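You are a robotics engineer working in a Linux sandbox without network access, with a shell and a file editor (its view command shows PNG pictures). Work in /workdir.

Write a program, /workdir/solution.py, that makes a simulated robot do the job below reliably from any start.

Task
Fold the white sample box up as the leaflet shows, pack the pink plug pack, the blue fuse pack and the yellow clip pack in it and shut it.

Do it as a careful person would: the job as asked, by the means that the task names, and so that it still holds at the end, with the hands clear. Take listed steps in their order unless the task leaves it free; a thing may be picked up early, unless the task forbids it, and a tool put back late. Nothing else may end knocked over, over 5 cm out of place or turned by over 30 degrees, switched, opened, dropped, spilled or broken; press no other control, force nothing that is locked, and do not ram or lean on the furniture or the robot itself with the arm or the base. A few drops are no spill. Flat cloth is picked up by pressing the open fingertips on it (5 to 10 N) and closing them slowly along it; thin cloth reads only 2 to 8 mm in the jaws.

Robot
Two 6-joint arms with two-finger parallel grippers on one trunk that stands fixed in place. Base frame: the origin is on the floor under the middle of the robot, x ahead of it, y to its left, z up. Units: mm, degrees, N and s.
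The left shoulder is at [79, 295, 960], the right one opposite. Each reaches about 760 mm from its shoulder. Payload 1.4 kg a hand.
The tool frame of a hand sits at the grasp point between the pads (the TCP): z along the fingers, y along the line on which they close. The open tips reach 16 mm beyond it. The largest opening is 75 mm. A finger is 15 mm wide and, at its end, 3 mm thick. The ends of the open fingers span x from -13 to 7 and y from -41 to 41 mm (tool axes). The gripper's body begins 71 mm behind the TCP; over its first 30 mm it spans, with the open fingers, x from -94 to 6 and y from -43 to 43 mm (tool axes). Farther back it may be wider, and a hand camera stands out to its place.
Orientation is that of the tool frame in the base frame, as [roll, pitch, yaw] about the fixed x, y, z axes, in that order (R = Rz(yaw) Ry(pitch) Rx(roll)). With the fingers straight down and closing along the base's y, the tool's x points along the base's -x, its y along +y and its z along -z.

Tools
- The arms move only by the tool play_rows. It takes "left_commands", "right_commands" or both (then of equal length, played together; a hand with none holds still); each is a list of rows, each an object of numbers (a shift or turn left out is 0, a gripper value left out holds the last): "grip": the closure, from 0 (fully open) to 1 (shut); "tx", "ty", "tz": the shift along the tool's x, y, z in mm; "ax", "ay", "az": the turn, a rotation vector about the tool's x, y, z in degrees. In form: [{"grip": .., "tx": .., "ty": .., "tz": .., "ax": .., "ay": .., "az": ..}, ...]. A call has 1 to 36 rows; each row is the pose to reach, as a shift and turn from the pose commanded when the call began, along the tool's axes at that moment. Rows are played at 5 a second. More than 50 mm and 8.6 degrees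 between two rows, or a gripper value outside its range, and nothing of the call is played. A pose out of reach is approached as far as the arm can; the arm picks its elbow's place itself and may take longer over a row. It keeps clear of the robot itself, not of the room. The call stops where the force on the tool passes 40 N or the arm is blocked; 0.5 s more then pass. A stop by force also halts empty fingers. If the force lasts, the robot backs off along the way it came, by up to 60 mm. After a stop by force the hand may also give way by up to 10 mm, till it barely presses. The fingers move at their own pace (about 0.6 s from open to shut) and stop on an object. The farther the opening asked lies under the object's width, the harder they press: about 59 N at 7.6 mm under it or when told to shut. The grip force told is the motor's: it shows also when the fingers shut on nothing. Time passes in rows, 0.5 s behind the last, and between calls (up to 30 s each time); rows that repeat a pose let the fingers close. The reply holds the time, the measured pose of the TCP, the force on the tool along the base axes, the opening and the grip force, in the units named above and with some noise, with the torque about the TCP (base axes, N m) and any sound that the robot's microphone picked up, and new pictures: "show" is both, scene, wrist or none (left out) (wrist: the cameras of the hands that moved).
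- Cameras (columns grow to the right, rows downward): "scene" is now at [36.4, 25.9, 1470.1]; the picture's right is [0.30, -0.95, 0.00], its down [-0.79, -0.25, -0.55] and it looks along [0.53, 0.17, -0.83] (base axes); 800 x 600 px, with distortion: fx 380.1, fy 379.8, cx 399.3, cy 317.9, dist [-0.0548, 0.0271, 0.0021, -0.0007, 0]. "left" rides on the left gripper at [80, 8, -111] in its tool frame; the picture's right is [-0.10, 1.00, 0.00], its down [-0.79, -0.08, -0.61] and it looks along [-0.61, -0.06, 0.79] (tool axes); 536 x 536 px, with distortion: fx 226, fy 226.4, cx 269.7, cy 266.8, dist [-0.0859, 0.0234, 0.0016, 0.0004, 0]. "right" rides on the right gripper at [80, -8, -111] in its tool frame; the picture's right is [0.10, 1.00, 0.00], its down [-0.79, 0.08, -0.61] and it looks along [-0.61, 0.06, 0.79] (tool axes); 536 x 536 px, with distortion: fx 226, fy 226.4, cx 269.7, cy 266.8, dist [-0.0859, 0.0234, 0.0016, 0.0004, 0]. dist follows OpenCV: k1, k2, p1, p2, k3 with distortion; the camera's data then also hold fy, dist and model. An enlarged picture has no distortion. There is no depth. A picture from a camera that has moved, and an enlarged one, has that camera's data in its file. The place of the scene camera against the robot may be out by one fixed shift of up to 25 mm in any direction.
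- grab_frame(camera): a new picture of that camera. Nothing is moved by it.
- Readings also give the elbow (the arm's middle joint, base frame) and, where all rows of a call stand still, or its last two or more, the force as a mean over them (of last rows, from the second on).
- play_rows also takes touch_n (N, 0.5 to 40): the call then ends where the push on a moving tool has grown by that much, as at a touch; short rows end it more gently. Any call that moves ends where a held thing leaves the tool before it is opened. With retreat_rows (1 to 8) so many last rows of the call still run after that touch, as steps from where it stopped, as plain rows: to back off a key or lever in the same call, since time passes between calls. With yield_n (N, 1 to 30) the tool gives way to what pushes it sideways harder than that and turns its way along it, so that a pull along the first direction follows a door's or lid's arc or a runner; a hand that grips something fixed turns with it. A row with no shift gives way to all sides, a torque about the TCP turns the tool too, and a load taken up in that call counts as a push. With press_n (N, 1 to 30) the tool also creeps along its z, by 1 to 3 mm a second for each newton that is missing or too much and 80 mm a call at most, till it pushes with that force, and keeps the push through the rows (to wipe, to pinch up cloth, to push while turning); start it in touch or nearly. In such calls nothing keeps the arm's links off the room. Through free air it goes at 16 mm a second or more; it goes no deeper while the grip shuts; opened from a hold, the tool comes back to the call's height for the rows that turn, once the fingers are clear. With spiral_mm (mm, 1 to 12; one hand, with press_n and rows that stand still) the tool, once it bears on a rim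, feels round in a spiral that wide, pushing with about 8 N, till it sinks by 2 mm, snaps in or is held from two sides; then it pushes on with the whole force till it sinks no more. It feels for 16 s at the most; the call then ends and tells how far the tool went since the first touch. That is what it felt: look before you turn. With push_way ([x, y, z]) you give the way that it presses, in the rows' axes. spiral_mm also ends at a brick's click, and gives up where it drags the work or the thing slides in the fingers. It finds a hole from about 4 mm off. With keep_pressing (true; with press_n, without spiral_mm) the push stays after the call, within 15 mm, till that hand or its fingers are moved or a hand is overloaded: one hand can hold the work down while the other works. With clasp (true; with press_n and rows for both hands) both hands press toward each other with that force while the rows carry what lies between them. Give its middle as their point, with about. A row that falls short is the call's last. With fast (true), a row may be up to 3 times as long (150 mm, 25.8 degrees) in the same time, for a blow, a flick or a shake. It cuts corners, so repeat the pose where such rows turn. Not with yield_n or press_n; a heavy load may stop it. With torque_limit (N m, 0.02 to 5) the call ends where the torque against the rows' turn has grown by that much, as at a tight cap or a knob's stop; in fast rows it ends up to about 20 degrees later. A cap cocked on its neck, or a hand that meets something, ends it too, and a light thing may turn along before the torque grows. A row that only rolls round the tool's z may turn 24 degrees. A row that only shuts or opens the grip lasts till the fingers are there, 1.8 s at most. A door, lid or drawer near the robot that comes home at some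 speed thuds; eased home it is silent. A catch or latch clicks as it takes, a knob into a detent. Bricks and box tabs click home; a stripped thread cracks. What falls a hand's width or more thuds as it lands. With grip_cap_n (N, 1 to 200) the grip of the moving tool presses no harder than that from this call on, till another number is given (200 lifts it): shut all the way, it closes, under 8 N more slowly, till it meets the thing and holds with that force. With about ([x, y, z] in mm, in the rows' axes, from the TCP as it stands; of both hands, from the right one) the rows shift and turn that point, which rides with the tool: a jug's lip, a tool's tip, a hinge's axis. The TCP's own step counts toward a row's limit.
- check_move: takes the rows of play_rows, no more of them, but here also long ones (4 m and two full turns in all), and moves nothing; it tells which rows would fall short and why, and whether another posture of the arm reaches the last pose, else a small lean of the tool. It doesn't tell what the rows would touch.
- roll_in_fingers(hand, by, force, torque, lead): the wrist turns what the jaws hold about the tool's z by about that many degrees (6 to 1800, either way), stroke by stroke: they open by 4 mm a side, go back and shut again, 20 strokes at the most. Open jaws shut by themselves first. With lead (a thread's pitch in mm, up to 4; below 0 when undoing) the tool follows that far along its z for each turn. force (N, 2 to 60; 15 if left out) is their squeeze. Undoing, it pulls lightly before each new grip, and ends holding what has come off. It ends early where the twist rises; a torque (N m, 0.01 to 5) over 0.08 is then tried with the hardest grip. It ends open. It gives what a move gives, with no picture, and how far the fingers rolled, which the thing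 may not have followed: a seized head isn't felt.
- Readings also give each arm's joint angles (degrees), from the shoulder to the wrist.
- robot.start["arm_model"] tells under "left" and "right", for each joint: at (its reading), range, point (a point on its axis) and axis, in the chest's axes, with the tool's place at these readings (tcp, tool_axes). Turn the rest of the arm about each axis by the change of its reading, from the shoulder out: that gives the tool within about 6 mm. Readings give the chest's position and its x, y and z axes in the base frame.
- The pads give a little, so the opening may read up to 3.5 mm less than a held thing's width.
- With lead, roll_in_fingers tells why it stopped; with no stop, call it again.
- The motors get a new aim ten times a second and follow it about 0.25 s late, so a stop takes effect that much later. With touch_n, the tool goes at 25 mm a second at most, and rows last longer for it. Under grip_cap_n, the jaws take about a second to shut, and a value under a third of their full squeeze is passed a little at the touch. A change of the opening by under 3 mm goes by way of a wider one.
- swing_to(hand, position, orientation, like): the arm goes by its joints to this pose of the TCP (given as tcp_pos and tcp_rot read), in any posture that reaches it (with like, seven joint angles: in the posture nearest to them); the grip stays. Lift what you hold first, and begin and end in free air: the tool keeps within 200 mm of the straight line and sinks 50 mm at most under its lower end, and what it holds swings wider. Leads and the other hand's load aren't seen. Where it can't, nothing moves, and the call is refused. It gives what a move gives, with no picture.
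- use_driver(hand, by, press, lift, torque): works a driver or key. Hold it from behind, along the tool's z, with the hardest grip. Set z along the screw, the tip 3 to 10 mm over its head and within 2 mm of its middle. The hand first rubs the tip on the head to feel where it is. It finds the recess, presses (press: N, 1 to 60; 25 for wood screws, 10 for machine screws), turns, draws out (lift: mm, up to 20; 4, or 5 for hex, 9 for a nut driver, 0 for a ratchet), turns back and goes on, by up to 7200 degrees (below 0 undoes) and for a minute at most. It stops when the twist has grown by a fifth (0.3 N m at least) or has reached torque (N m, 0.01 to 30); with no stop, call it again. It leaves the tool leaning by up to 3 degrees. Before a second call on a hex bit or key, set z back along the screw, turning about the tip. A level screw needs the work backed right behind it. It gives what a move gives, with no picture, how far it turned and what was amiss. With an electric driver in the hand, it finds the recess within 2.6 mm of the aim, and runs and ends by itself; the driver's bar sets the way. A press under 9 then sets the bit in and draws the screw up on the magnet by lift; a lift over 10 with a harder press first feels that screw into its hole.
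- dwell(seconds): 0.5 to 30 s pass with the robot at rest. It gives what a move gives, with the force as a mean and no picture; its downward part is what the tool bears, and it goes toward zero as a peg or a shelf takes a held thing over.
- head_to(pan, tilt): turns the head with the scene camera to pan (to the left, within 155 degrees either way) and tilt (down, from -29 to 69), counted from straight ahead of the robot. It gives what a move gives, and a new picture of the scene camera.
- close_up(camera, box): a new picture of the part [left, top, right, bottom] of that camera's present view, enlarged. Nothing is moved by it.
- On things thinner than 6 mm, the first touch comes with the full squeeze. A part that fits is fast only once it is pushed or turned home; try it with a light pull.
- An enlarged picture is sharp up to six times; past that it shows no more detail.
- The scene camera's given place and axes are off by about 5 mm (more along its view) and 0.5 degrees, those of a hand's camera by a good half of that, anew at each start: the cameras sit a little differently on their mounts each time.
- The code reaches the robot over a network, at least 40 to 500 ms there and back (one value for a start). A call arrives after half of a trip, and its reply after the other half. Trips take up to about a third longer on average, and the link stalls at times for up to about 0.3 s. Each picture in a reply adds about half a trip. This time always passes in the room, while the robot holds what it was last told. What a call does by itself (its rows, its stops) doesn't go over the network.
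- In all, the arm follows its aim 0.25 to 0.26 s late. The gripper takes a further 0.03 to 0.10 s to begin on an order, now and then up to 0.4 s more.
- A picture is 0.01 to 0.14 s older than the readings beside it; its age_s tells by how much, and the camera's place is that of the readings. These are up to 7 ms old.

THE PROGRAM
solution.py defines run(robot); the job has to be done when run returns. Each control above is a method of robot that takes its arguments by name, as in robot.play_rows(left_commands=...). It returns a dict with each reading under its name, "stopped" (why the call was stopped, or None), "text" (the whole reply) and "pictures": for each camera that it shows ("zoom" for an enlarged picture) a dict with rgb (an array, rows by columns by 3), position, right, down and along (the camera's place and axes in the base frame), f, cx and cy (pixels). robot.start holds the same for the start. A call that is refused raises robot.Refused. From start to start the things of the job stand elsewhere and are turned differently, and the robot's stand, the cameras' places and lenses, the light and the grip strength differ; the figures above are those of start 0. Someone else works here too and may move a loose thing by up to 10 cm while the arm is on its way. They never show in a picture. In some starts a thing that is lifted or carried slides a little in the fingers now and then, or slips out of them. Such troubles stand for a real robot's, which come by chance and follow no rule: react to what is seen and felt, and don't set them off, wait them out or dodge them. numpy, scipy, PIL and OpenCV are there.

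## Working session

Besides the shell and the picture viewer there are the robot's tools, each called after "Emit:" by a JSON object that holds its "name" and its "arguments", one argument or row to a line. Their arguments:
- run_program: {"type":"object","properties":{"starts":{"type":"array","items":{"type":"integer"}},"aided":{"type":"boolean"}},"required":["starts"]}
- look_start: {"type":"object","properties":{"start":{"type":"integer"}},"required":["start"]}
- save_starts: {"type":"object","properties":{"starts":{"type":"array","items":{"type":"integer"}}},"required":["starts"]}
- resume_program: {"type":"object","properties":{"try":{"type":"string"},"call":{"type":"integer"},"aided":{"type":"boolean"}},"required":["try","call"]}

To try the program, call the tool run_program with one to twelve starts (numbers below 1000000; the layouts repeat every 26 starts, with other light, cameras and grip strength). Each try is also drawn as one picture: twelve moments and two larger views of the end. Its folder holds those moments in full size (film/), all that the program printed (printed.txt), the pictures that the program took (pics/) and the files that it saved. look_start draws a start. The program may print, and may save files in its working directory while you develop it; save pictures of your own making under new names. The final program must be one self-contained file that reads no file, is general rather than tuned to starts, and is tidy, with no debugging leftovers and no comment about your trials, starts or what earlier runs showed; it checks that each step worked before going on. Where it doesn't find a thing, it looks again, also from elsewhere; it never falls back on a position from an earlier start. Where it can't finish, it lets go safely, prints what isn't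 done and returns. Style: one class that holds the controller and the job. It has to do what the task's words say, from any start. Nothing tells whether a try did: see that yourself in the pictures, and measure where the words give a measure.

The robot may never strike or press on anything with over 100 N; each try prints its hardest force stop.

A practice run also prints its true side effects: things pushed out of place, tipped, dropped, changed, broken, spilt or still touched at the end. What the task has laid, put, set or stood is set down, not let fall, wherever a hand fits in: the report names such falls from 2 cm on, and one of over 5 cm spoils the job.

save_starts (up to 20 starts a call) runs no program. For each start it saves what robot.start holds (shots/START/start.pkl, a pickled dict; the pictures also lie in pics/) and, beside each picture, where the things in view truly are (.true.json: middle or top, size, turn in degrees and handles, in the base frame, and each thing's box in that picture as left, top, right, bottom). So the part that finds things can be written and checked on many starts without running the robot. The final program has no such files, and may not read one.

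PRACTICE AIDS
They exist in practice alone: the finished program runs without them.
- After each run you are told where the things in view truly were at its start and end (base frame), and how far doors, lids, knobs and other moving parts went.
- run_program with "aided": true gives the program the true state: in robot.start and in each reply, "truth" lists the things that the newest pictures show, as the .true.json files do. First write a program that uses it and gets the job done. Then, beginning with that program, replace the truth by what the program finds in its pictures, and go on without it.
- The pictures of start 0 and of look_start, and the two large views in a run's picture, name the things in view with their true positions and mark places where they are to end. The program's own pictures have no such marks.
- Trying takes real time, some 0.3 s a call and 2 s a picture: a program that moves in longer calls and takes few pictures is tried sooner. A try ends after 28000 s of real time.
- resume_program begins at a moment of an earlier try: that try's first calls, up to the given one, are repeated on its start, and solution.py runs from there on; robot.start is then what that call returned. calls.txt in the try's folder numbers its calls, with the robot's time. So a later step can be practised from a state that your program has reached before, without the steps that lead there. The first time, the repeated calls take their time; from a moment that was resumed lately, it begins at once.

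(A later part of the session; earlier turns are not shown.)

View /tmp/s.png

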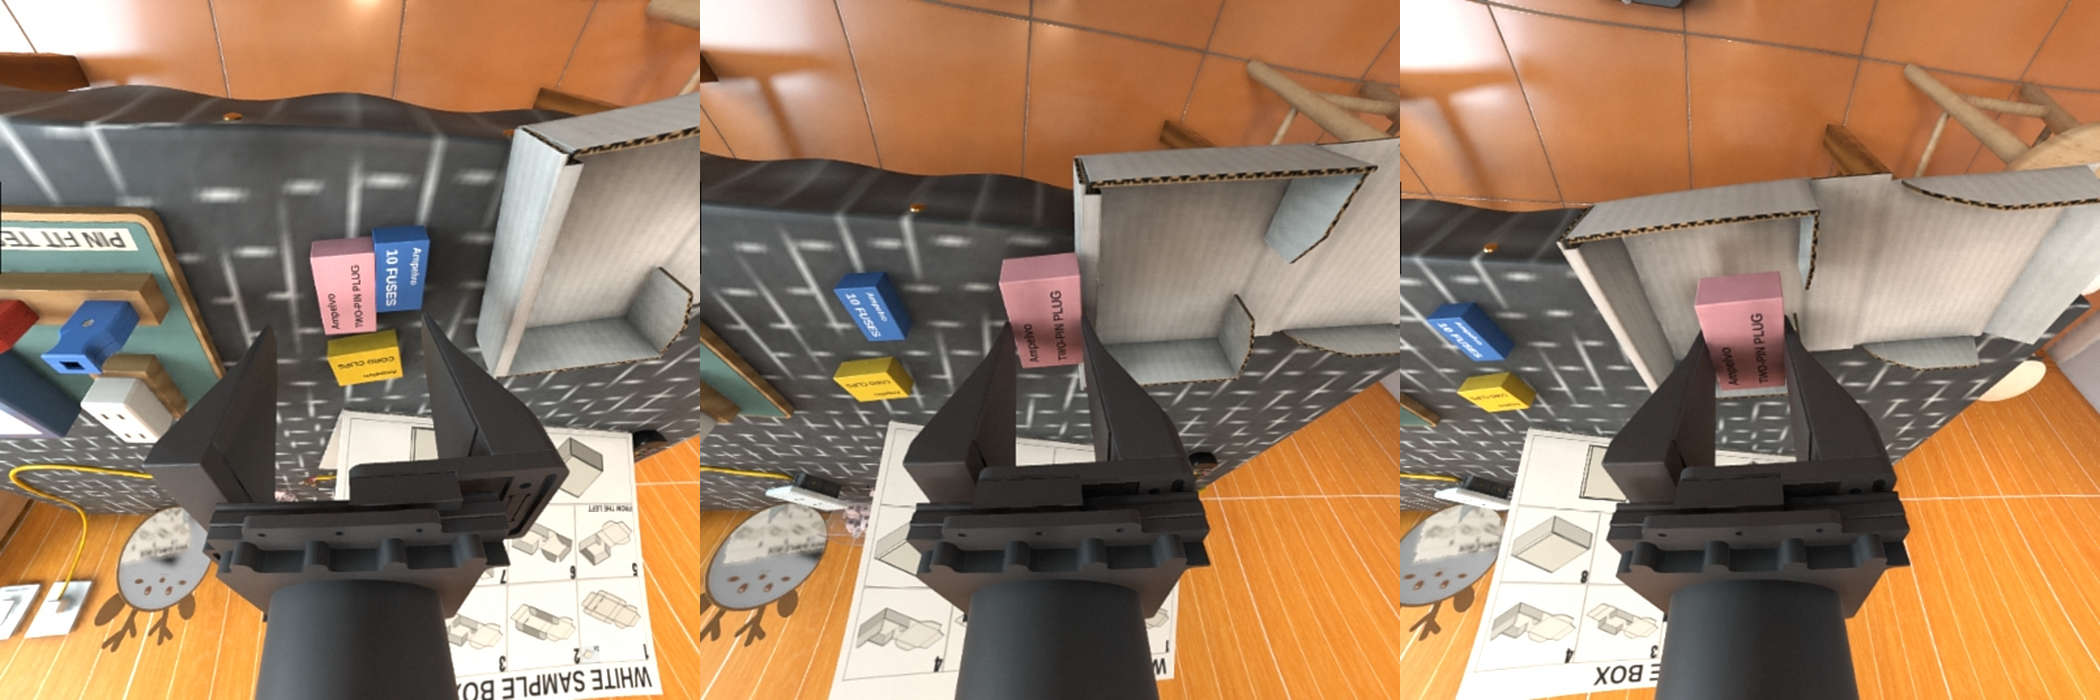

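```bash
cd /workdir; cat src/00_head.py src/15_room.py
```

```text
"""Fold the white sample box, pack the three packs in it and shut it.

Frames: "base" is the robot's; "table" lies in the table top where the flat blank was first seen; "box" rides
on the underside of the box's floor, with y toward the lid and z up. Units are mm, degrees and N.
"""
from functools import cache
from itertools import product

import cv2
import numpy as np
from numpy.linalg import inv, norm
from scipy.ndimage import map_coordinates
from scipy.optimize import least_squares
from scipy.spatial.distance import cdist
from scipy.spatial.transform import Rotation

HANDS = ("left", "right")

# The arm's links, and its joints' ranges from the shoulder to the wrist.
SHOULDER_OUT, UPPER_ARM, FOREARM, ELBOW_BEND, WRIST_LINK = 20.0, 264.0, 252.2, 13.76, 74.0
WRIST_TO_TCP = np.array([44.0, 0.0, 166.3])
JOINT_LOW = np.array([-140.0, -88.0, 26.0, -88.0, -88.0, -118.0])
JOINT_HIGH = np.array([140.0, 118.0, 175.0, 88.0, 88.0, 118.0])
JOINT_STIFFNESS = np.array([70.0, 70.0, 45.0, 12.5, 10.5, 10.5])  # N m / rad
JOINT_LAG = np.array([0.16, 0.32, 0.28, 0.24, 0.3, 0.27])  # by which friction keeps a joint short of its aim
MOST_GIVE = 102.0  # a call that ends with the hand much farther than this from its aim counts as blocked
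PASSING_GIVE = 160.0
MOST_ROWS = 36
ELBOW_STEPS = (9.0, 18.0)  # a row's most for a stretched and for a bent elbow; faster, its friction reads as a force
DOWN = np.diag([-1.0, 1.0, -1.0])
TRUNK_FRONT, TRUNK_TOP = 168.0, 875.0
LEAFLET_LEAN, TABLE_SIDE = 28.0, 80.0
FULL_OPENING = 75.0
TIP = 16.0  # how far the fingertips reach beyond the TCP
OPEN_TIPS = np.array([[6.5, -38.9, 15.5], [6.5, 38.9, 15.5]])  # their corners that the hand's camera sees
FINGER_BACK = (-22.0, 0.0, 0.0)  # a point between the fingers' slanted backs

# The blank: each panel's parent, a point on its crease, the crease's axis, and its outline when flat.
CARD = 3.0
CREASE_MOMENT = 1.55  # N mm that bend one mm of crease
PANELS = {
    "floor": (None, (0, 0), (1, 0), [(-71.5, -61.5), (71.5, -61.5), (71.5, 61.5), (-71.5, 61.5)]),
    "front": ("floor", (0, -61.5), (-1, 0), [(-72.8, -61.5), (-72.8, -104.6), (72.8, -104.6), (72.8, -61.5)]),
    "rim": ("front", (0, -104.6), (-1, 0), [(-68.7, -104.6), (-68.7, -111.3), (68.7, -111.3), (68.7, -104.6)]),
    "inner": ("rim", (0, -111.3), (-1, 0),
              [(-68.7, -111.3), (-66, -151.1), (-56.7, -151.1), (-54.7, -154), (-23.7, -154), (-21.7, -151.1),
               (21.7, -151.1), (23.7, -154), (54.7, -154), (56.7, -151.1), (66, -151.1), (68.7, -111.3)]),
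    "back": ("floor", (0, 61.5), (1, 0), [(71.5, 61.5), (71.5, 104.7), (-71.5, 104.7), (-71.5, 61.5)]),
    "lid": ("back", (0, 104.7), (1, 0), [(67, 104.7), (67, 217.6), (-67, 217.6), (-67, 104.7)]),
    "flap": ("lid", (0, 217.6), (1, 0), [(62.3, 217.6), (50.7, 252), (-50.7, 252), (-62.3, 217.6)]),
}
for _side, _s in (("far", 1), ("near", -1)):
    for _name, _parent, _point, _axis, _outline in (
            ("side", "floor", (71.5, 0), (0, -1), [(71.5, -58.2), (114.5, -58.2), (114.5, 58.2), (71.5, 58.2)]),
            ("front ear", _side + " side", (94, -58.2), (-1, 0),
             [(75.6, -58.2), (75.6, -113), (103, -113), (112.6, -93), (112.6, -58.2)]),
            ("back ear", _side + " side", (94, 58.2), (1, 0),
             [(112.6, 58.2), (112.6, 88), (103, 108.4), (75.6, 108.4), (75.6, 58.2)]),
            ("wing", "lid", (67, 161), (0, -1),
             [(67, 111), (74, 112.7), (80, 116.8), (87, 123.7), (94, 134.7), (102, 149), (102, 197.2), (67, 210.2)])):
        PANELS[_side + " " + _name] = (_parent, (_s * _point[0], _point[1]), (_axis[0], _s * _axis[1]),
                                       [(_s * x, y) for x, y in _outline][::_s])
MOST_BEND = {"front": 91, "rim": 92, "back": 91, "lid": 98, "near side": 92, "far side": 92}
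SLOTS = [[(x, -56.5), (x, -52), (x + 37, -52), (x + 37, -56.5)] for x in (-57.5, 20.5)]

# The packs: each one's size, and two mixes of red, green and blue that are both large for its colour alone.
PACKS = {"pink plug pack": ((62, 36, 19), [(2, -2, 0), (0, -5, 6)]),
         "blue fuse pack": ((50, 30, 18), [(-1, 0, 1), (0, -2, 2)]),
         "yellow clip pack": ((55, 40, 19), [(0, 0.8, -0.8), (-2, 3, 0)])}
# Where they go in the box, each with its turn and leeway; mirrored will do as well. The wings and the flap need room too.
BERTHS = {"pink plug pack": (25, 24, 0, (5, 7)), "blue fuse pack": (26, -23, 0, (9, 7)),
          "yellow clip pack": (-35, -9, 90, (6, 9))}
STOWAGE = [(-63.5, -48), (63.5, -48), (63.5, 56), (-63.5, 56)]
CROWDED_BEYOND, CROWD_HEIGHT = 320.0, 75.0  # this far before the blank's floor, other things stand among the packs
CORNERS = np.array(list(product((-1, 1), repeat=3)))

# How light things look; two that are only one step apart may look alike.
CUT, BACKGROUND, STEEP, LEVEL = range(4)

# Pinching a panel: its width and the places along its crease that suit; the forces down, inward and of the grip.
PINCHES = {"near side": (43, (0, 22, -22, 45, -45)), "far side": (43, (0, 22, -22, 45, -45)),
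           "near wing": (35, (-10, 3, -27)), "far wing": (35, (10, -3, 27)),
           "flap": (34.4, (0, 20, -20, 38, -38)), "rim": (46.5, (0,))}
PINCH_PUSH, PINCH_PULL, PINCH_GRIP = 22.0, 10.0, 15.0
TILTS = (0, 15, -15, 30, -30)
EAR_SWEEPS = {"far back ear": 153.0, "near back ear": 147.0, "far front ear": 138.0, "near front ear": 138.0}

# Strokes across a crease: the inner fingertip's place (outward, up), the inward roll, the opening, the push (inward,
# down), how near the hand has to come, and how many seconds it stays.
LOOSELY = 99.0


def by_outer_tip(out, up, roll, opening, *others):
    return out - opening * np.cos(np.radians(roll)), up - opening * np.sin(np.radians(roll)), roll, opening, *others


def by_flap(back, rise, flap, off, opening, *others):
    """A row with the outer fingertip some way off the flap, at some angles of the back wall, the lid's rise and the flap."""
    tip = np.exp(1j * np.radians([90, back, 180 - rise, 180 - rise + flap])) @ [1.5, 43.2, 112.9, 21.5 - (1.5 + off) * 1j]
    return by_outer_tip(-123 - tip.real, tip.imag, rise - 65, opening, *others)


# The front wall: feeling for the table; getting under the wall's end and lifting it; standing the wall up by that end and
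# tucking the end in or, if it is bent far already, taking it between the fingers; squeezing the two walls together;
# pulling the inner one down into the slots.
FEEL_TABLE = [(108, 25, -45, 0, 0, 0, LOOSELY, 0), (101, 10, -45, 0, 0, 0, 3, 0), (101, 0, -45, 0, 0, 2, LOOSELY, 0)]
WEDGE = [(99, 3.7, -45, 0, 0, 0, 1.7, 0), (81, 4.2, -45, 0, 1, 0, 6, 0), (66, 20, -45, 0, 2.5, -1.5, 12, 0),
         (56, 38, -42, 0, 3, -1.5, 10, 0), (46, 50, -38, 0, 2, -1.5, 10, 0), (31, 61, -34, 0, 2, -1, 10, 0),
         (14, 68, -30, 0, 2, 0, 10, 0), (-4, 68, -28, 0, 2.5, 1, 6, 1), (20, 68, -30, 0, 0, 0, LOOSELY, 0),
         (64, 62, -35, 0, 0, 0, LOOSELY, 0)]
STAND_WALL = [(70, 44.5, -35, 0, 0, 0, LOOSELY, 0), (42, 44.5, -35, 0, 0, 0, 3, 0), (29.5, 51, -34, 10, 1, 0, 8, 0),
              (15.5, 56.5, -29, 18, 1.5, 0, 8, 0), (1.5, 58.5, -24, 24, 2.5, 0.5, 9, 0)]
AT_RIM, RIM_LEVER, RIM_PUSH = (2.8, 43.5, -22, 24, 0, 0, LOOSELY, 0), 15.0, 17.5
KEEP_OVER = [by_outer_tip(6, 39, -20, 24, 2.3, 9, LOOSELY, 1)]
TUCK = [by_outer_tip(*row) for row in (
    (4, 43, -22, 24, 4, 1.5, LOOSELY, 1.4), (4, 38, -24, 23, 3.5, 8, LOOSELY, 0.6), (3.5, 33, -25, 22, 3, 10, LOOSELY, 1),
    (3.5, 28, -20, 23, 2.5, 10, LOOSELY, 6), (3.5, 19, 0, 28.2, 1.5, 7, LOOSELY, 6), (3.5, 6, 0, 28.2, 1, 4, 4, 0.6))]
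FORK = [by_outer_tip(*row) for row in (
    (85, 50, -48, 20, 0, 0, LOOSELY, 0), (58, 20, -50, 20, 0, 0, 3, 0), (40, 27, -50, 20, 1, 0, 8, 0),
    (25, 33, -50, 20, 1.5, 0, 9, 0), (14, 35, -50, 20, 2.5, 0, 9, 0), (5, 35, -48, 30, 4, 0, 4, 0),
    (3, 36, -35, 30, 5, 0, LOOSELY, 0), (3, 37, -18, 22, 4.5, 2, LOOSELY, 0.6), (3, 36, -14, 22, 3.5, 6, LOOSELY, 0))]
FORK_DOWN = [by_outer_tip(*row) for row in (
    (3, 38, -14, 22, 4.5, 1, LOOSELY, 1.4), (3, 35, 0, 18, 4, 8, LOOSELY, 20), (3.5, 20, 0, 20, 2, 6, LOOSELY, 0.6),
    (3.5, 6, 0, 20, 1, 4, 4, 0.6))]
ASTRIDE = [by_outer_tip(*row) for row in ((10, 66, 0, 40, 0, 0, LOOSELY, 0), (8, 7, 0, 36, 0, 0, 3, 0))]
SQUEEZE = [by_outer_tip(*row) for row in (
    (2.5, 6, 0, 17, 0, 0, LOOSELY, 0.6), (-3, 6, 0, 0, 0, 0, LOOSELY, 1.6), (4, 7, 0, 16, 0, 0, LOOSELY, 0.6),
    (5, 22, 0, 18, 0, 0, 4, 0))]
PULL_DOWN = [(-3, 22, 0, 0, 0, 0, LOOSELY, 1.4), (-3, 16, 0, 0, 0, 12, LOOSELY, 1), (-3, 11, 0, 0, 0, 18, LOOSELY, 1),
             (-3, 7, 0, 0, 0, 25, LOOSELY, 2)]
LEAVE_WALL = [by_outer_tip(*row) for row in (
    (-3, 7, 0, 0, 0, 12, LOOSELY, 1), (-3, 7, 0, 0, 0, 1, LOOSELY, 0), (10, 9, 0, 32, 0, 0, LOOSELY, 0.6),
    (14, 64, 0, 55, 0, 0, LOOSELY, 0))]
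PRESS_RIM = [(-5, 58, 0, 0, 0, 0, 1.5, 0), (-5, 50, 0, 0, 0, 0, 1.5, 0), (-5, 46, 0, 0, 0, 2, LOOSELY, 0),
             (-5, 46, 0, 0, 0, 10, LOOSELY, 0.4), (-5, 46, 0, 0, 0, 20, LOOSELY, 1), (-5, 60, 0, 0, 0, 0, LOOSELY, 0)]

# The lid. The right hand tips the box by its front wall, keeps it from sliding, and then takes the lid's corner
# between its fingertips to fold the flap in. The left hand gets under the lid, turns it over, and then backs the box.
CLAMP = [(-17, 62, 0, 27, 0, 0, LOOSELY, 0), (-17, 52, 0, 27, 0, 0, 2.5, 0), (-17, 27, 0, 27, 0, 0, 3, 0),
         (-3.3, 27, 0, 0, 0, 0, LOOSELY, 1)]
TIP_BOX = [(3.4, 31, -14, 0, 0, -1.5, LOOSELY, 0)]
HOLD_BOX = [(-3.3, 27, 0, 0, 0, 0, 2, 0), (-3.3, 27, 0, 0, 0, 12, LOOSELY, 0)]
STOP_FRONT = [by_outer_tip(*row) for row in (
    (-3.3, 27, 0, 0, 1.5, 0, LOOSELY, 0), (2, 27, 0, 24, 1, 0, LOOSELY, 0.6), (2, 40, -5, 28, 1, 0, LOOSELY, 0),
    (2.5, 38, -25, 38, 1.5, 0, LOOSELY, 0), (3.5, 35, -48, 36, 1.5, 0, LOOSELY, 0), (3.5, 35, -48, 22, 1.5, 0, LOOSELY, 0.4))]
TOUCH_FRONT = by_outer_tip(3.5, 35, -48, 22, 0.4, 0, LOOSELY, 0.4)
UNDER_LID = [(188, 44, -45, 0, 0, 0, LOOSELY, 0), (180, 10, -45, 0, 0, 0, 4, 0), (130, 14, -45, 0, 0, 0, 9, 0),
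             (122, 45, -45, 0, 0, -1.5, 9, 0)]
LIFT_LID = [(102, 76, -45, 0, 1, -1, 9, 0), (74, 94, -43, 0, 1, -1, 9, 0), (44, 101, -40, 0, 1.5, 0, 9, 0),
            (10, 102, -40, 0, 2, 0, 6, 0), (-12, 100, -42, 0, 2, 0.5, 6, 2), (50, 94, -42, 0, 0, 0, LOOSELY, 0),
            (88, 70, -45, 0, 0, 0, LOOSELY, 0), (140, 55, -45, 0, 0, 0, LOOSELY, 0)]
UNDER_BACK = [(140, 44, -45, 0, 0, 0, LOOSELY, 0), (80, 14, -45, 0, 0, 0, 6, 0), (28, 14, -45, 0, 0.5, 0, 4, 0),
              (24, 24, -45, 0, 1, -2, LOOSELY, 0)]
LIFT_BACK = [(20, 27, -43, 0, 4, -4, 4, 0), (12, 31, -38, 0, 5, -2, 4, 0), (4, 34, -30, 0, 6, 0, 3, 6),
             (40, 22, -45, 0, 0, 0, LOOSELY, 0), (140, 40, -45, 0, 0, 0, LOOSELY, 0)]
TURN_LID = [(165, 55, -45, 0, 0, 0, LOOSELY, 0), (112, 58, -45, 0, 0, 0, LOOSELY, 0), (88, 92, -43, 0, 0.5, 0, 9, 0),
            (54, 116, -40, 0, 1, 0, 9, 0), (6, 127, -40, 0, 1.5, 0, 9, 0), (-28, 124, -42, 0, 2, 1, 6, 0),
            (-54, 112, -34, 0, 1.5, 1.5, 9, 0), (-70, 92, -28, 0, 1, 2, 3.5, 0)]
STOP_BACK = [(-62, 112, -28, 0, 0, 0, LOOSELY, 0), (30, 100, -12, 0, 0, 0, LOOSELY, 0), (30, 8, -8, 0, 0, 0, 3, 0),
             (12, 4, -8, 0, 0, 0, 2, 0), (12, -2, -8, 0, 0, 3, LOOSELY, 0), (12, 0, -8, 0, 0, 15, LOOSELY, 0)]
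TAKE_FLAP = [by_outer_tip(34, 50, -48, 22, 0, 0, LOOSELY, 0), (30, 110, -45, 22, 0, 0, LOOSELY, 0),
             by_flap(91, 32, 58, 22, 34, 0, 0, LOOSELY, 0), by_flap(91, 32, 58, 9, 34, 0, 0, 2, 0),
             by_flap(91, 32, 64, 0, 34, 1.3, 2.2, LOOSELY, 0)]
FOLD_FLAP = [by_flap(89, 31, 74, 0, 34, 2.2, 2.5, 3, 0), by_flap(86, 28, 87, 0, 30.5, 3.2, 2.6, 3, 0),
             by_flap(86, 25, 98, 0, 27, 4, 2.6, 2.5, 0), by_flap(86, 21, 107, 0, 27, 4.8, 2.4, 2, 0),
             by_flap(86, 17, 107, 0, 27, 4.8, 2.2, 2.5, 0), by_flap(86, 13.5, 104, 0, 27, 4.4, 2, 3, 0)]
PRESS_LID = [by_outer_tip(*row) for row in (
    (-9, 48, -38, 30.5, 1, 2, LOOSELY, 0), (-6.5, 47, -25, 34, 0, 2.5, 3, 0), (-6.5, 46.5, -10, 34, 0, 4, LOOSELY, 0),
    (-6.5, 46, -2.5, 34, 0, 9, LOOSELY, 3), (-6.5, 46, -2.5, 34, 0, 0, LOOSELY, 0), (-6.5, 75, 0, 34, 0, 0, LOOSELY, 0))]

# Who works at which crease and which way round; the rows and the spots on the table that a step needs room for.
AT_FRONT, AT_BACK = ("right", "front", 1), ("left", "back", -1)
STRADDLES = {"front": ({AT_FRONT: [WEDGE[0], STAND_WALL[-1], FORK[1], TUCK[-1], PRESS_RIM[0]]},
                       [(0, -140, 5), (0, -165, 5), (0, -182, 20), (0, 25, 0)]),
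             "lid": ({AT_FRONT: [CLAMP[0], TAKE_FLAP[1], TAKE_FLAP[2], FOLD_FLAP[-1], PRESS_LID[-1]],
                      AT_BACK: [UNDER_LID[0], TURN_LID[4], TURN_LID[-1], STOP_BACK[1], STOP_BACK[-1]]}, [(0, 75, 0)])}


class Stuck(Exception):
    """A step that could not be done."""


class Astray(Stuck):
    """An attempt that was broken off; it may be made again after a new look."""


def other(hand):
    return HANDS[hand == "left"]


def turn(axis, angles):
    """The rotation about x, y or z by an angle, or by each of many."""
    k, angles = "xyz".index(axis), np.radians(angles)
    i, j = (k + 1) % 3, (k + 2) % 3
    matrix = np.zeros(np.shape(angles) + (3, 3))
    matrix[..., k, k], matrix[..., i, i], matrix[..., j, j] = 1.0, np.cos(angles), np.cos(angles)
    matrix[..., j, i], matrix[..., i, j] = np.sin(angles), -np.sin(angles)
    return matrix


def pose(position=(0, 0, 0), rotation=np.eye(3)):
    position, rotation = np.asarray(position, float), np.asarray(rotation, float)
    matrix = np.zeros(np.broadcast_shapes(position.shape[:-1], rotation.shape[:-2]) + (4, 4))
    matrix[..., :3, :3], matrix[..., :3, 3], matrix[..., 3, 3] = rotation, position, 1.0
    return matrix


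def from_step(step):
    """The pose of a shift and a rotation vector."""
    step = np.array(step, float)
    return pose(step[..., :3], Rotation.from_rotvec(step[..., 3:], degrees=True).as_matrix())


def to_step(matrix):
    return np.concatenate([matrix[..., :3, 3], Rotation.from_matrix(matrix[..., :3, :3]).as_rotvec(degrees=True)], -1)


def placed(points, rotation, point_in_tool):
    """The tool poses that bring a point of the tool to given points."""
    return pose(np.asarray(points, float) - (rotation @ np.asarray(point_in_tool, float)[..., None])[..., 0], rotation)


def apply(matrix, points):
    return np.asarray(points, float) @ matrix[:3, :3].T + matrix[:3, 3]


def unit(vectors):
    vectors = np.asarray(vectors, float)
    return vectors / np.maximum(norm(vectors, axis=-1, keepdims=True), 1e-9)


def moved_by(matrices, points):
    """Some points, as each of many poses moves them."""
    return np.asarray(points, float) @ np.swapaxes(matrices[..., :3, :3], -1, -2) + matrices[..., None, :3, 3]


def borders(outline):
    """The lines (a, b, c) around an outline's convex hull, with ax + by + c below zero inside."""
    corners = cv2.convexHull(np.float32(outline)[:, :2].copy())[:, 0].astype(float)
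    normals = unit(np.roll(corners, -1, 0) - corners)[:, ::-1] * [1, -1]
    return np.c_[normals, -(corners * normals).sum(1)]


def outside(outline, points):
    """How far points lie outside an outline's convex hull, seen from above."""
    lines = borders(outline)
    return (points[..., :2] @ lines[:, :2].T + lines[:, 2]).max(-1)


def apart(one, other):
    """How unlike two poses are, with a degree weighed like a millimetre."""
    return norm(to_step(inv(one) @ other))


# Out of the scene camera's view; from there the left hand's camera sees the box from its end.
PARKED = {"left": pose([320, 400, 1000], turn("z", -64) @ turn("y", -40) @ DOWN),
          "right": pose([230, -430, 1000], turn("z", 42) @ DOWN)}


class BoxJob:
    """The controller and the job."""

    def __init__(self, robot):
        self.robot = robot
        self.reading = robot.start
        chest = np.array(robot.start["chest position"])
        self.shoulder = {h: chest + [*robot.start["arm_model"][h]["point"][0][:2], 0.0] for h in HANDS}
        self.command = {h: self.read_pose(h) for h in HANDS}
        self.aimed = {h: self.inverse(h, self.command[h]) for h in HANDS}
        self.lead = {h: np.zeros(6) for h in HANDS}
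        self.sag = {h: np.zeros(6) for h in HANDS}
        self.opening = {h: FULL_OPENING for h in HANDS}
        self.holder = None
        self.unsure = set()
        self.joint_error = {h: np.zeros(6) for h in HANDS}
        self.arm_base = {h: pose() for h in HANDS}
        self.mount = {h: inv(self.read_pose(h)) @ self.camera_pose(robot.start["pictures"][h]) for h in HANDS}
        self.mount_error = {h: np.zeros(6) for h in HANDS}
        self.sightings = {h: [] for h in HANDS}
        self.sighted_at = {}
        self.tip_rays = {h: [] for h in HANDS}
        self.lens = dict(robot.start["pictures"])
        self.scene_base = pose()
        self.table = pose()
        self.box = pose()
        self.leaflet = pose()
        self.angle = dict.fromkeys(PANELS, 0.0)
        self.ground = self.box_points()
        self.packs = {}
        self.set_down = set()
        self.clear = 0.0
        self.clicks = 0
        self.stops = 0
        self.rim_turned = False
        self.rim_drop = 0.0
        self.presses_home = 0
        self.setbacks = 0

    # ---------------------------------------------------------------- keeping clear

    @staticmethod
    def finger_balls(opening):
        """Balls (x, y, z, radius in the tool frame) that fill the two fingers."""
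        balls = []
        for back in (1.4, 5, 10, 16, 23, 31, 40, 50, 61, 74):
            radius = np.interp(back, (0, 28, 55, 75), (1.35, 3.3, 8.5, 12))
            edge = np.interp(back, (0, 61, 72), (-6, -66, -92))
            for x in np.linspace(7 - radius, edge + radius, 3 + int(back / 14)):
                balls += [(x, s * (opening / 2 + radius), 16 - back, radius) for s in (-1, 1)]
        return np.array(balls)

    def bulk(self, hand, tools, opening):
        """Centres and radii of balls that fill a hand and its forearm, for tool poses in the box frame."""
        balls = [(x, y, -86, 17) for x in (-79, -56, -32, -9) for y in (-28, 0, 28)]
        balls += [(-44, 0, -115, 31), (-44, 0, -140, 31), (-44, 0, -166, 36), (88, 9 if hand == "left" else -9, -122, 20)]
        balls = np.vstack([self.finger_balls(opening), balls, [(x, 0, -128, 11) for x in range(-5, 70, 17)]])
        centres = moved_by(tools, balls[:, :3])
        q = np.radians(self.inverse(hand, inv(self.arm_base[hand]) @ self.box @ tools))[..., None, :]
        upper, fore, wrist = q[..., 1], q[..., 1] + q[..., 2] - np.radians(ELBOW_BEND), q[..., 1:4].sum(-1)
        along, down, out, radii = np.array([(1, 1, 45, 36), (1, 0.5, 35, 32), (1, 0, 0, 46), (0.8, 0, 0, 46), (0.6, 0, 0, 48),
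                                            (0.4, 0, 0, 52), (0.2, 0, 0, 60), (0, 0, 0, 70)]).T
        reach = (SHOULDER_OUT + UPPER_ARM * np.sin(upper) + along * FOREARM * np.sin(fore)
                 + down * WRIST_LINK * np.sin(wrist) - out * np.cos(wrist))
        up = (UPPER_ARM * np.cos(upper) + along * FOREARM * np.cos(fore)
              + down * WRIST_LINK * np.cos(wrist) + out * np.sin(wrist))
        arm = self.shoulder[hand] + np.stack([reach * np.cos(q[..., 0]), reach * np.sin(q[..., 0]), up], -1)
        return np.concatenate([centres, apply(inv(self.box) @ self.arm_base[hand], arm)], -2), np.r_[balls[:, 3], radii]

    @staticmethod
    def gap(one, other):
        """The least distance between two sets of balls; the first may hold many poses."""
        (a, ra), (b, rb) = one, other
        squares = (a ** 2).sum(-1)[..., None] + (b ** 2).sum(-1) - 2 * a @ b.T
        return (np.sqrt(np.maximum(squares, 0)) - rb - ra[:, None]).min((-1, -2))

    def panel_pose(self, name, angles=None):
        """What takes a panel from the flat blank to its place in the box frame.

        The rim's angle is the mean of its two creases', which give way by turns as it is rolled over.
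        """
        parent, point, axis, _ = PANELS[name]
        if parent is None:
            return pose()
        crease = pose([*point, CARD / 2], turn("z", np.degrees(np.arctan2(axis[1], axis[0]))))
        angle = {**self.angle, **(angles or {})}["rim" if name == "inner" else name]
        angle += {"rim": 1, "inner": -1}.get(name, 0) * np.interp(angle, (0, 15, 33, 57), (0, -5, 17, 0))
        return self.panel_pose(parent, angles) @ crease @ pose(rotation=turn("x", angle)) @ inv(crease)

    def box_points(self, angles=None):
        """Points along the edges of all panels, in the box frame."""
        return np.vstack([apply(self.panel_pose(n, angles), self.rim_points(tuple(p[3]), 8.0)[0]) for n, p in PANELS.items()])

    def pack_gap(self, points, names=PACKS):
        """How far points of the box frame are from the nearest of some packs."""
        gaps = [norm(np.maximum(abs(apply(inv(place) @ self.box, points)) - size / 2, 0), axis=-1)
                for name, (place, size) in self.packs.items() if name in names]
        return np.min(gaps + [np.full(points.shape[:-1], np.inf)], 0)

    def card_gap(self, bulk, names=PANELS, angles=None):
        """The least distance from a hand's balls to some panels."""
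        gaps = []
        for name in names:
            local = apply(inv(self.panel_pose(name, angles)), bulk[0])
            gaps.append(np.hypot(np.maximum(outside(PANELS[name][3], local), 0), local[..., 2] - CARD / 2) - CARD / 2 - bulk[1])
        return np.min(gaps, (0, -1))

    def world_gap(self, bulk):
        """The least distance from a hand's balls to the robot's trunk and to what stands around the box."""
        centres, radii = apply(self.box, bulk[0]), bulk[1]
        base = apply(self.table, centres)
        trunk = np.hypot(np.maximum(base[..., 0] - TRUNK_FRONT, 0), np.maximum(base[..., 2] - TRUNK_TOP, 0))
        clutter = np.interp(norm(centres[..., :2], axis=-1), (150, 160, 290, 300), (0, 20, 20, 65))
        above = np.where(radii > 10, centres[..., 2] - clutter, np.inf)
        behind = -apply(inv(self.leaflet @ pose(rotation=turn("y", LEAFLET_LEAN))), centres)[..., 0]
        return (np.min([trunk, above, behind], 0) - radii).min(-1)

    def other_gap(self, hand, bulk):
        """The least distance from a hand's balls to the other hand, as it stands and as it is aimed."""
        hand = other(hand)
        return np.min([self.gap(bulk, self.bulk(hand, inv(self.box) @ tool, self.opening[hand]))
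                       for tool in (self.where(hand), self.aim(hand))], 0)

    def reach_room(self, hand, tools):
        """How much room the joints have at poses in the box frame, weighed like a distance."""
        joints = self.joints_for(hand, self.box @ tools)
        rooms, bend = 3 * np.minimum(joints - JOINT_LOW, JOINT_HIGH - joints), np.radians(joints[..., 2] - ELBOW_BEND)
        rooms[..., 2] = (UPPER_ARM + FOREARM) / 8 * bend * abs(bend) - 10
        return rooms.min(-1)

    def hand_room(self, hand, tools, opening):
        """How much room a hand has at some poses, in its joints and among what stands around."""
        return np.minimum(self.reach_room(hand, tools) - 3, self.world_gap(self.bulk(hand, tools, opening)))

    def travel(self, hand, goal, opening, within=2.5):
        """Go up, over the box and the other hand, and down to a pose in the box frame."""
        if self.holder == hand:
            self.let_up(hand)
        if hand in self.unsure or norm((self.aim(hand) - self.where(hand))[:3, 3]) > 12:
            self.regain(hand)
        start, frame = inv(self.box) @ self.aim(hand), inv(self.box) @ self.arm_base[hand]
        parked = self.inverse(hand, PARKED[hand]) + self.joint_error[hand]
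        ways, height = [], max(self.box_points()[:, 2].max(), 20) + 55
        for detour in (0.0, 0.3, 0.6, 1.0):
            ends = [pose([0, 0, max(0, height - p[2, 3])]) @ p for p in (start, goal)]
            a, b = self.within_range(self.inverse(hand, inv(frame) @ ends), 2)
            t = np.linspace(0, 1, 2 + int((abs(a - b).max() + detour * abs(a - parked).max()) / 14))[:, None]
            way = frame @ self.forward(hand, a + (b - a) * t + 4 * t * (1 - t) * detour * (parked - (a + b) / 2))
            bulk = self.bulk(hand, way, max(opening, self.opening[hand]))
            gaps = np.min([self.world_gap(bulk), self.other_gap(hand, bulk) - 10, self.card_gap(bulk)], 0)
            ways.append((min(gaps.min(), gaps[0] - 2, gaps[-1] - 2, 15), -detour, list(way)))
        way = max(ways, key=lambda w: w[:2])[2] + [goal]
        self.push(hand, way, 40.0, [self.opening[hand]] + [opening] * (len(way) - 1))
        self.settle(hand, within)

    def park(self, hand):
        if norm(self.command[hand][:3, 3] - PARKED[hand][:3, 3]) > 30:
            self.travel(hand, inv(self.box) @ self.true_pose(hand, PARKED[hand]), self.opening[hand], np.inf)

    def clear_hands(self):
        """Let go of whatever is gripped and park both hands, the holding one last."""
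        for hand in sorted(HANDS, key=lambda h: h == self.holder) * 3:
            width = self.reading[hand + "_gripper_width"]
            try:
                if width > self.opening[hand] + 2:
                    self.move(hand, [], opening=min(width + 12, FULL_OPENING), rest=3)
                self.park(hand)
            except (Astray, self.robot.Refused) as why:
                print("Parking again:", why)
```

```bash
cd /workdir; cat src/25_look.py; grep -n "def survey_table" -A32 src/20_see.py; cat lk.py ed.py; cat exp/f1.py; cat build.py
```

```text
    # ---------------------------------------------------------------- seeing the box as it is folded

    @staticmethod
    @cache
    def slab(name):
        """The planes that bound a panel, and which of them are white: all but the cut edges."""
        planes = np.insert(borders(PANELS[name][3]), 2, 0, 1)
        creases = [(*p[1], 0, 1) for n, p in PANELS.items() if name in (n, p[0])]
        white = abs(planes @ np.transpose(creases)).min(1) < 0.1
        return np.vstack([planes, (0, 0, 1, -CARD), (0, 0, -1, 0)]), np.r_[white, True, True]

    def shade(self, eye, points, frames, reach=np.inf):
        """What the rays from an eye through some points meet first: cut edge, background, steep or level face.

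        With a reach of 1 the rays end at the points.
        """
        rays, nearest, shades = points - eye, np.full(len(points), reach), np.full(len(points), BACKGROUND)
        for name, frame in frames.items():
            planes, white = self.slab(name)
            planes = planes @ inv(frame)
            rate = planes[:, :3] @ rays.T + 1e-9
            far = -(planes @ [*eye, 1])[:, None] / rate
            enter = np.where(rate < 0, far, -np.inf)
            hit = enter.max(0) < np.minimum(np.where(rate > 0, far, np.inf).min(0), nearest)
            kinds = np.where(white, np.where(planes[:, 2] > 0.75, LEVEL, STEEP), CUT)
            nearest[hit], shades[hit] = enter.max(0)[hit], kinds[enter[:, hit].argmax(0)]
        return shades

    def box_edges(self, view, span, angles=None, names=PANELS):
        """Pairs of points some pixels to the light and to the dark side of the edges in view, and which surely show."""
        picture, camera = view
        eye, pairs = apply(inv(self.box), camera[:3, 3]), []
        frames = {n: self.panel_pose(n, angles) for n in PANELS}
        for name, height in product(names, (0, CARD)):
            points, normals = self.rim_points(tuple(PANELS[name][3]), 2.5 + span / 2)
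            points, along = apply(frames[name], points + [0, 0, height]), np.cross([0, 0, 1], normals) @ frames[name][:3, :3].T
            across = unit(np.cross(along, points - eye)) * norm(points - eye, axis=1)[:, None] * span / picture["f"]
            pairs.append(np.stack([points + across, points - across], 1))
        pairs = np.vstack(pairs)
        pixels = self.project(picture, camera, apply(self.box, pairs[:, 0]))
        seen = ((pixels > 0) & (pixels < picture["rgb"].shape[1::-1])).all(1) & ~self.behind_own_hand(picture, pixels)
        pairs = pairs[seen]
        close = 0.52 * pairs + 0.48 * pairs[:, ::-1]
        shades = self.shade(eye, np.reshape([pairs, close], (-1, 3)), frames).reshape(2, -1, 2)
        pairs, (light, dark) = np.vstack([pairs, pairs[:, ::-1]]), np.hstack([shades, shades[..., ::-1]]).T
        edge = (light.min(1) >= STEEP) & (dark.max(1) <= BACKGROUND)
        return pairs[edge], (light - dark).min(1)[edge] > 1, light.min(1)[edge] == STEEP

    @staticmethod
    def balanced(picture):
        """A picture's colours, with the white card at 1."""
        rgb = np.asarray(picture["rgb"], np.float32)
        light, lightest = (rgb[rgb.min(2) >= level] for level in np.percentile(rgb.min(2), (80, 94)))
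        return rgb / np.median(light / light.mean(1, keepdims=True), 0) / lightest.mean()

    def agreement(self, view, span, pairs, shaded=False):
        """From -1 to 1, how clearly a picture is light at the first and dark at the second point of each pair.

        Where the card may lie in shade, a change of tint will do as well.
        """
        picture, camera = view
        if span not in picture:
            colours = self.balanced(picture)
            grey = np.maximum(1.8 * colours.min(2) - 0.8 * colours.max(2), 0)
            grey, red, blue = (cv2.GaussianBlur(c, (0, 0), 0.2 + span / 3) for c in (grey, colours[..., 0], colours[..., 2]))
            picture[span] = np.log(grey + 0.3) / 0.4, np.log((red + 0.1) / (blue + 0.1)) / 0.25
        pixels = self.project(picture, inv(self.box) @ camera, pairs)
        lighter = self.sample(picture[span][0], pixels) @ [1, -1]
        if np.any(shaded):
            lighter = np.where(shaded, np.maximum(lighter, abs(self.sample(picture[span][1], pixels) @ [1, -1])), lighter)
        return np.tanh(lighter)

    def fit_box(self, view, reach, angles=None, names=PANELS, spans=(8, 4, 2, 1.5, 1.5)):
        """The shift of the box on the table, within some reach, that suits a picture best, and how well it suits.

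        The search goes from coarse to fine, and follows the best few shifts up.
        """
        best, step = np.zeros((1, 3)), min(reach, 6.0)
        for span in spans:
            pairs, sure, steep = (a[::1 + int(reach / 40)] for a in self.box_edges(view, span, angles, names))
            pairs, sure, steep = (a[sure | (span > 3)] for a in (pairs, sure, steep))
            places = step * np.arange(-int(reach / step), int(reach / step) + 1)
            tries = (best[:, None] + list(product(places, places, places[abs(places) < 100]))).reshape(-1, 3)
            shifts, weights = pose(tries * [1, 1, 0], turn("z", 0.4 * tries[:, 2])), np.where(sure, 1, 0.5)
            scores = np.hstack([self.agreement(view, span, moved_by(some[:, None], pairs), steep & ~sure) @ weights
                                for some in np.array_split(shifts, 1 + len(shifts) // 500)]) / max(weights.sum(), 20)
            order = np.argsort(0.015 * np.log1p(norm(tries, axis=1)) - scores)
            best, reach, step = tries[order[:int(span ** 1.5)]], step, step / 2.2
        return shifts[order[0]], scores[order[0]]

    def evidence(self, views, span, angles=None, names=PANELS):
        """How much some pictures speak for each point on the edges of some panels, and how much of an edge it stands for."""
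        parts = []
        for view in views:
            pairs, sure, steep = self.box_edges(view, span, angles, names)
            pixels, seen = self.project(*view, apply(self.box, pairs)), self.agreement(view, span, pairs, steep) - 0.3
            marks = np.c_[pixels.mean(1), 8 * unit(pixels[:, 0] - pixels[:, 1])]
            crowd = np.maximum(1 - cdist(marks, marks) / 10, 0).sum(1)
            parts.append([np.where(seen > 0, seen, np.maximum(seen, -0.4) * np.where(sure, 2.2, 0.5)), 1 / crowd])
        return np.hstack(parts)

    def fit_angles(self, views, span, choices):
        """Set some panels to those of some angles that suit some pictures best."""
        def merit(angles):
            return np.dot(*self.evidence(views, span, angles)) - 0.02 * sum(abs(a - self.angle[n]) for n, a in angles.items())

        possible = [np.unique(np.minimum(angles, MOST_BEND.get(name, 180))) for name, angles in choices.items()]
        self.angle.update(max((dict(zip(choices, angles)) for angles in product(*possible)), key=merit))

    @staticmethod
    def rides_on(name, panels):
        return name is not None and (name in panels or BoxJob.rides_on(PANELS[name][0], panels))

    def spot_box(self, camera, names, reach=24):
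        """How well the box is seen within some reach of its place, how far it seems shifted, and that enlarged view.

        The named panels stand as they stood; the view has room for the others to have swung open.
        """
        flat = {n: 0 for n in PANELS if n not in names}
        points = np.vstack([self.box_points(a) for a in ({}, flat, {n: 90 * (PANELS[n][0] in names) for n in flat})])
        view = self.enlarge(np.vstack([apply(self.box, points) + c * (reach, reach, 0) for c in CORNERS]), camera)
        fits = [self.fit_box(view, reach, None, names)]
        if flat and fits[0][1] < 0.66:
            fits += [self.fit_box(view, reach), self.fit_box(view, reach, flat, names)]
        shift, score = max(fits, key=lambda fit: fit[1])
        return score, shift, view

    def find_box(self, names):
        """Find the box by some of its panels: at its place, else around it, else from elsewhere; a close view of it."""
        def spot_at(place):
            self.box = place
            score, shift, view = self.spot_box(camera, names)
            return score, place @ shift, view

        last = self.box
        for camera in ("scene", "left"):
            finds = [spot_at(last)]
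            if finds[0][0] < 0.66:
                elsewhere = last @ self.spot_box(camera, names, 132)[1]
                if apart(finds[0][1], elsewhere) > 8:
                    finds.append(spot_at(elsewhere))
            best, self.box, close_view = max(finds, key=lambda find: find[0])
            if best > 0.36:
                return close_view
        self.box = last
        raise Stuck("the box was lost from sight")

    def read_angles(self, views, panel, *carrier):
        """See how far a panel is folded, and maybe one that it rides on: first one by one, and if in doubt together."""
        def refine(name, reach):
            self.fit_angles(views, 2.5, {name: np.arange(-6, 127, 3) if reach is None else self.angle[name] + np.r_[-reach:reach + 1:3]})
            self.fit_angles(views, 1.5, {name: self.angle[name] + np.linspace(-3, 3, 9)})

        for name, reach in [(n, 21) for n in carrier] + [(panel, None)] + [(n, 6) for c in carrier for n in (c, panel)]:
            refine(name, reach)
        if carrier and self.clearness(views, [panel, *carrier]) < 0.25:
            self.fit_angles(views, 3, {n: np.arange(0, 105, 4) for n in (panel, *carrier)})
            for name in (*carrier, panel):
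                refine(name, 3)

    def clearness(self, views, panels):
        """How clearly some pictures show the edges of some panels, and of those that ride on them."""
        names = [n for n in PANELS if self.rides_on(n, panels)]
        seen, lengths = self.evidence(views, 2.5, names=names)
        return seen @ lengths / (lengths.sum() + 3)

    def look(self, *panels):
        """Park the hands, and see where the box is and, from two sides, how far some of its panels are folded.

        The other raised panels may have crept a little, so they are read anew as well.
        """
        self.clear_hands()
        steady = [n for n in PANELS if not self.rides_on(n, panels)]
        views = [self.find_box(steady)]
        if panels:
            score, shift, (picture, camera) = self.spot_box("left", steady)
            views += [(picture, self.box @ inv(self.box @ shift) @ camera)] * int(score > 0.5)
            self.read_angles(views, *panels)
            self.clear = self.clearness(views, panels)
            for name in steady:
                if self.angle[name] > 30:
                    self.fit_angles(views, 2, {name: self.angle[name] + np.r_[-20 if "side" in name else -8:9:2]})

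    def approach(self, hand, goal, opening):
        """Travel to a pose at the box, and make sure that nobody has moved the box meanwhile."""
        self.travel(hand, goal, opening)
        shift, score = self.fit_box(self.hand_view(hand), 3, spans=(3, 2, 1.5))
        if score < 0.5 or apart(goal, shift @ goal) > 6:
            before = self.box
            self.look()
            if apart(before, self.box) > 3:
                raise Astray("the box has moved")
            self.travel(hand, goal, opening)

    def attempt(self, act, panels):
        """Act as far as it goes, and look at some panels."""
        try:
            act()
        except (Astray, self.robot.Refused) as why:
            print("Broke an attempt off:", why)
        self.look(*panels)

    def repeat(self, act, panels, done, tries, failure):
        """Make attempts till a step is done."""
        setbacks = 0
        for _ in range(tries):
            if done():
                return
            self.setbacks, before = setbacks, dict(self.angle)
            self.attempt(act, panels)
            setbacks += not panels or self.angle[panels[0]] < before[panels[0]] + 6
        if failure and not done():
            raise Stuck(failure)

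    def whims(self, count):
        """Numbers to add to the merits of some plans, so that another plan is chosen after a setback."""
        return np.random.default_rng(self.setbacks).uniform(0, min(5 * self.setbacks, 25), count)

179:    def survey_table(self):
180-        """Note where the table surely is free: around the blank and the packs, from its near edge to the leaflet.
181-
182-        The edge lies above the line where, toward the robot, the table's hue gives way to that of the floor.
183-        """
184-        picture, (x, y, z) = self.lens["scene"], self.table[:3, 3]
185-        xs, camera = np.arange(x, max(x - 330, TRUNK_FRONT + 50), -2.0), self.table @ self.camera_place("scene", picture)
186-        view = self.top_view(picture, camera, self.balanced(picture), xs, np.arange(y - 420, y + 200, 4.0), z - TABLE_SIDE)
187-        hues = np.median(unit(view), 0)
188-        unlike = norm(hues - hues[0], axis=1)
189-        edge = xs[np.cumsum(unlike - unlike.max() / 2).argmin()]
190-        lying = apply(self.table, np.vstack([self.box_points()] + [place[:3, 3] for place, _ in self.packs.values()]))
191-        right, left = lying[:, 1].min(), lying[:, 1].max()
192-        foot = apply(self.table @ self.leaflet, [(-18, end - y, 0) for end in (right, left - 30)])
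193-        ground = np.vstack([lying, foot, (edge, right, z), (edge, left, z)])
194-        self.ground = apply(inv(self.table), np.maximum(ground, (edge, -np.inf, -np.inf)))
195-
196-    # ---------------------------------------------------------------- learning where the hands truly are
197-
198-    def card_around_tips(self, hand, camera):
199-        """How many pixels of plain card a hand's camera sees around the open fingertips, from a pose over the blank."""
200-        tips, eye = apply(camera @ inv(self.mount[hand]), OPEN_TIPS), camera[:3, 3]
201-        behind = eye + (tips - eye) * eye[2] / np.maximum(eye[2] - tips[:, 2:], 1)
202-        on_card = np.min([outside(p[3], behind) for p in PANELS.values()], 0).max() < 1
203-        return on_card * cdist(*(self.project(self.lens[hand], camera, p) for p in (tips, self.blank_edges()[0]))).min()
204-
205-    def sight_fingertips(self, hand):
206-        """Note the rays from a hand's camera to its open fingertips, if both stand out against the white card."""
207-        middle = self.project(self.lens[hand], self.mount[hand], OPEN_TIPS).mean(0)
208-        reply = self.robot.close_up(camera=hand, box=[int(v) for v in (*(middle - 85), *(middle + 85))])
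209-        picture = reply["pictures"]["zoom"]
210-        image, expected, found = self.whiteness(picture, 0.7), self.project(picture, self.mount[hand], OPEN_TIPS), []
211-        for u, v in expected:
from st import *
def looks(d):
    g=open(d+'/looks.pkl','rb'); o=[]
    try:
        while True: o.append(pickle.load(g))
    except (EOFError,pickle.UnpicklingError): return o
def picsof(d):
    C=[int(l.split()[0]) for l in open(d+'/log.txt') if re.match(r'\d+ (grab_frame|close_up|head_to)',l)]
    K={int(l.split()[0]):l.split()[1] for l in open(d+'/log.txt') if re.match(r'\d+ ',l)}
    F=sorted(glob.glob(d+'/pics/*.png'),key=lambda f:int(f.split('/')[-1].split('_')[0]))
    return dict(zip(C,F[-len(C):])),K
def sub(p,*pairs):
    import glob
    p=glob.glob('/workdir/src/%s*.py'%p)[0] if len(p)==2 else p
    s=open(p).read()
    for a,b in pairs:
        assert s.count(a)==1,(p,a,s.count(a)); s=s.replace(a,b)
    open(p,'w').write(s)
def cut(p,a,b,new):
    import glob
    p=glob.glob('/workdir/src/%s*.py'%p)[0] if len(p)==2 else p
    s=open(p).read(); assert s.count(a)==1,(a,s.count(a)); i=s.index(a); k=s.index(b,i+1) if b else len(s)
    open(p,'w').write(s[:i]+new+s[k:])
def run(robot):
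    try: Dev(robot).run()
    except Exception:
        import traceback; t=traceback.format_exc(); open('crash.txt','w').write(t); print('CRASH',t[-200:])
import sys,glob,base64
parts=sorted(glob.glob('src/[0-8]*.py'))
src=''.join(open(p).read() for p in parts)
if len(sys.argv)>1:
    src+='\n'+open('src/90_dev.py').read()
    src+='\nSTATE=%r\n'%(base64.b64encode(open(sys.argv[2],'rb').read()).decode() if len(sys.argv)>2 else None)
    import time; src+='BUILT=%d; LIMIT=62\n'%time.time()
    src+=open(sys.argv[1]).read()
    src+='''
_run=run
def run(robot):
    try: _run(robot)
    except Stuck as e: print('STUCK',e)
'''
else: src=src.rstrip()+'\n\n\ndef run(robot):\n    BoxJob(robot).run()\n'
compile(src,'solution.py','exec')
open('solution.py','w').write(src)
open('core.py','w').write(''.join(open(p).read() for p in parts))
```

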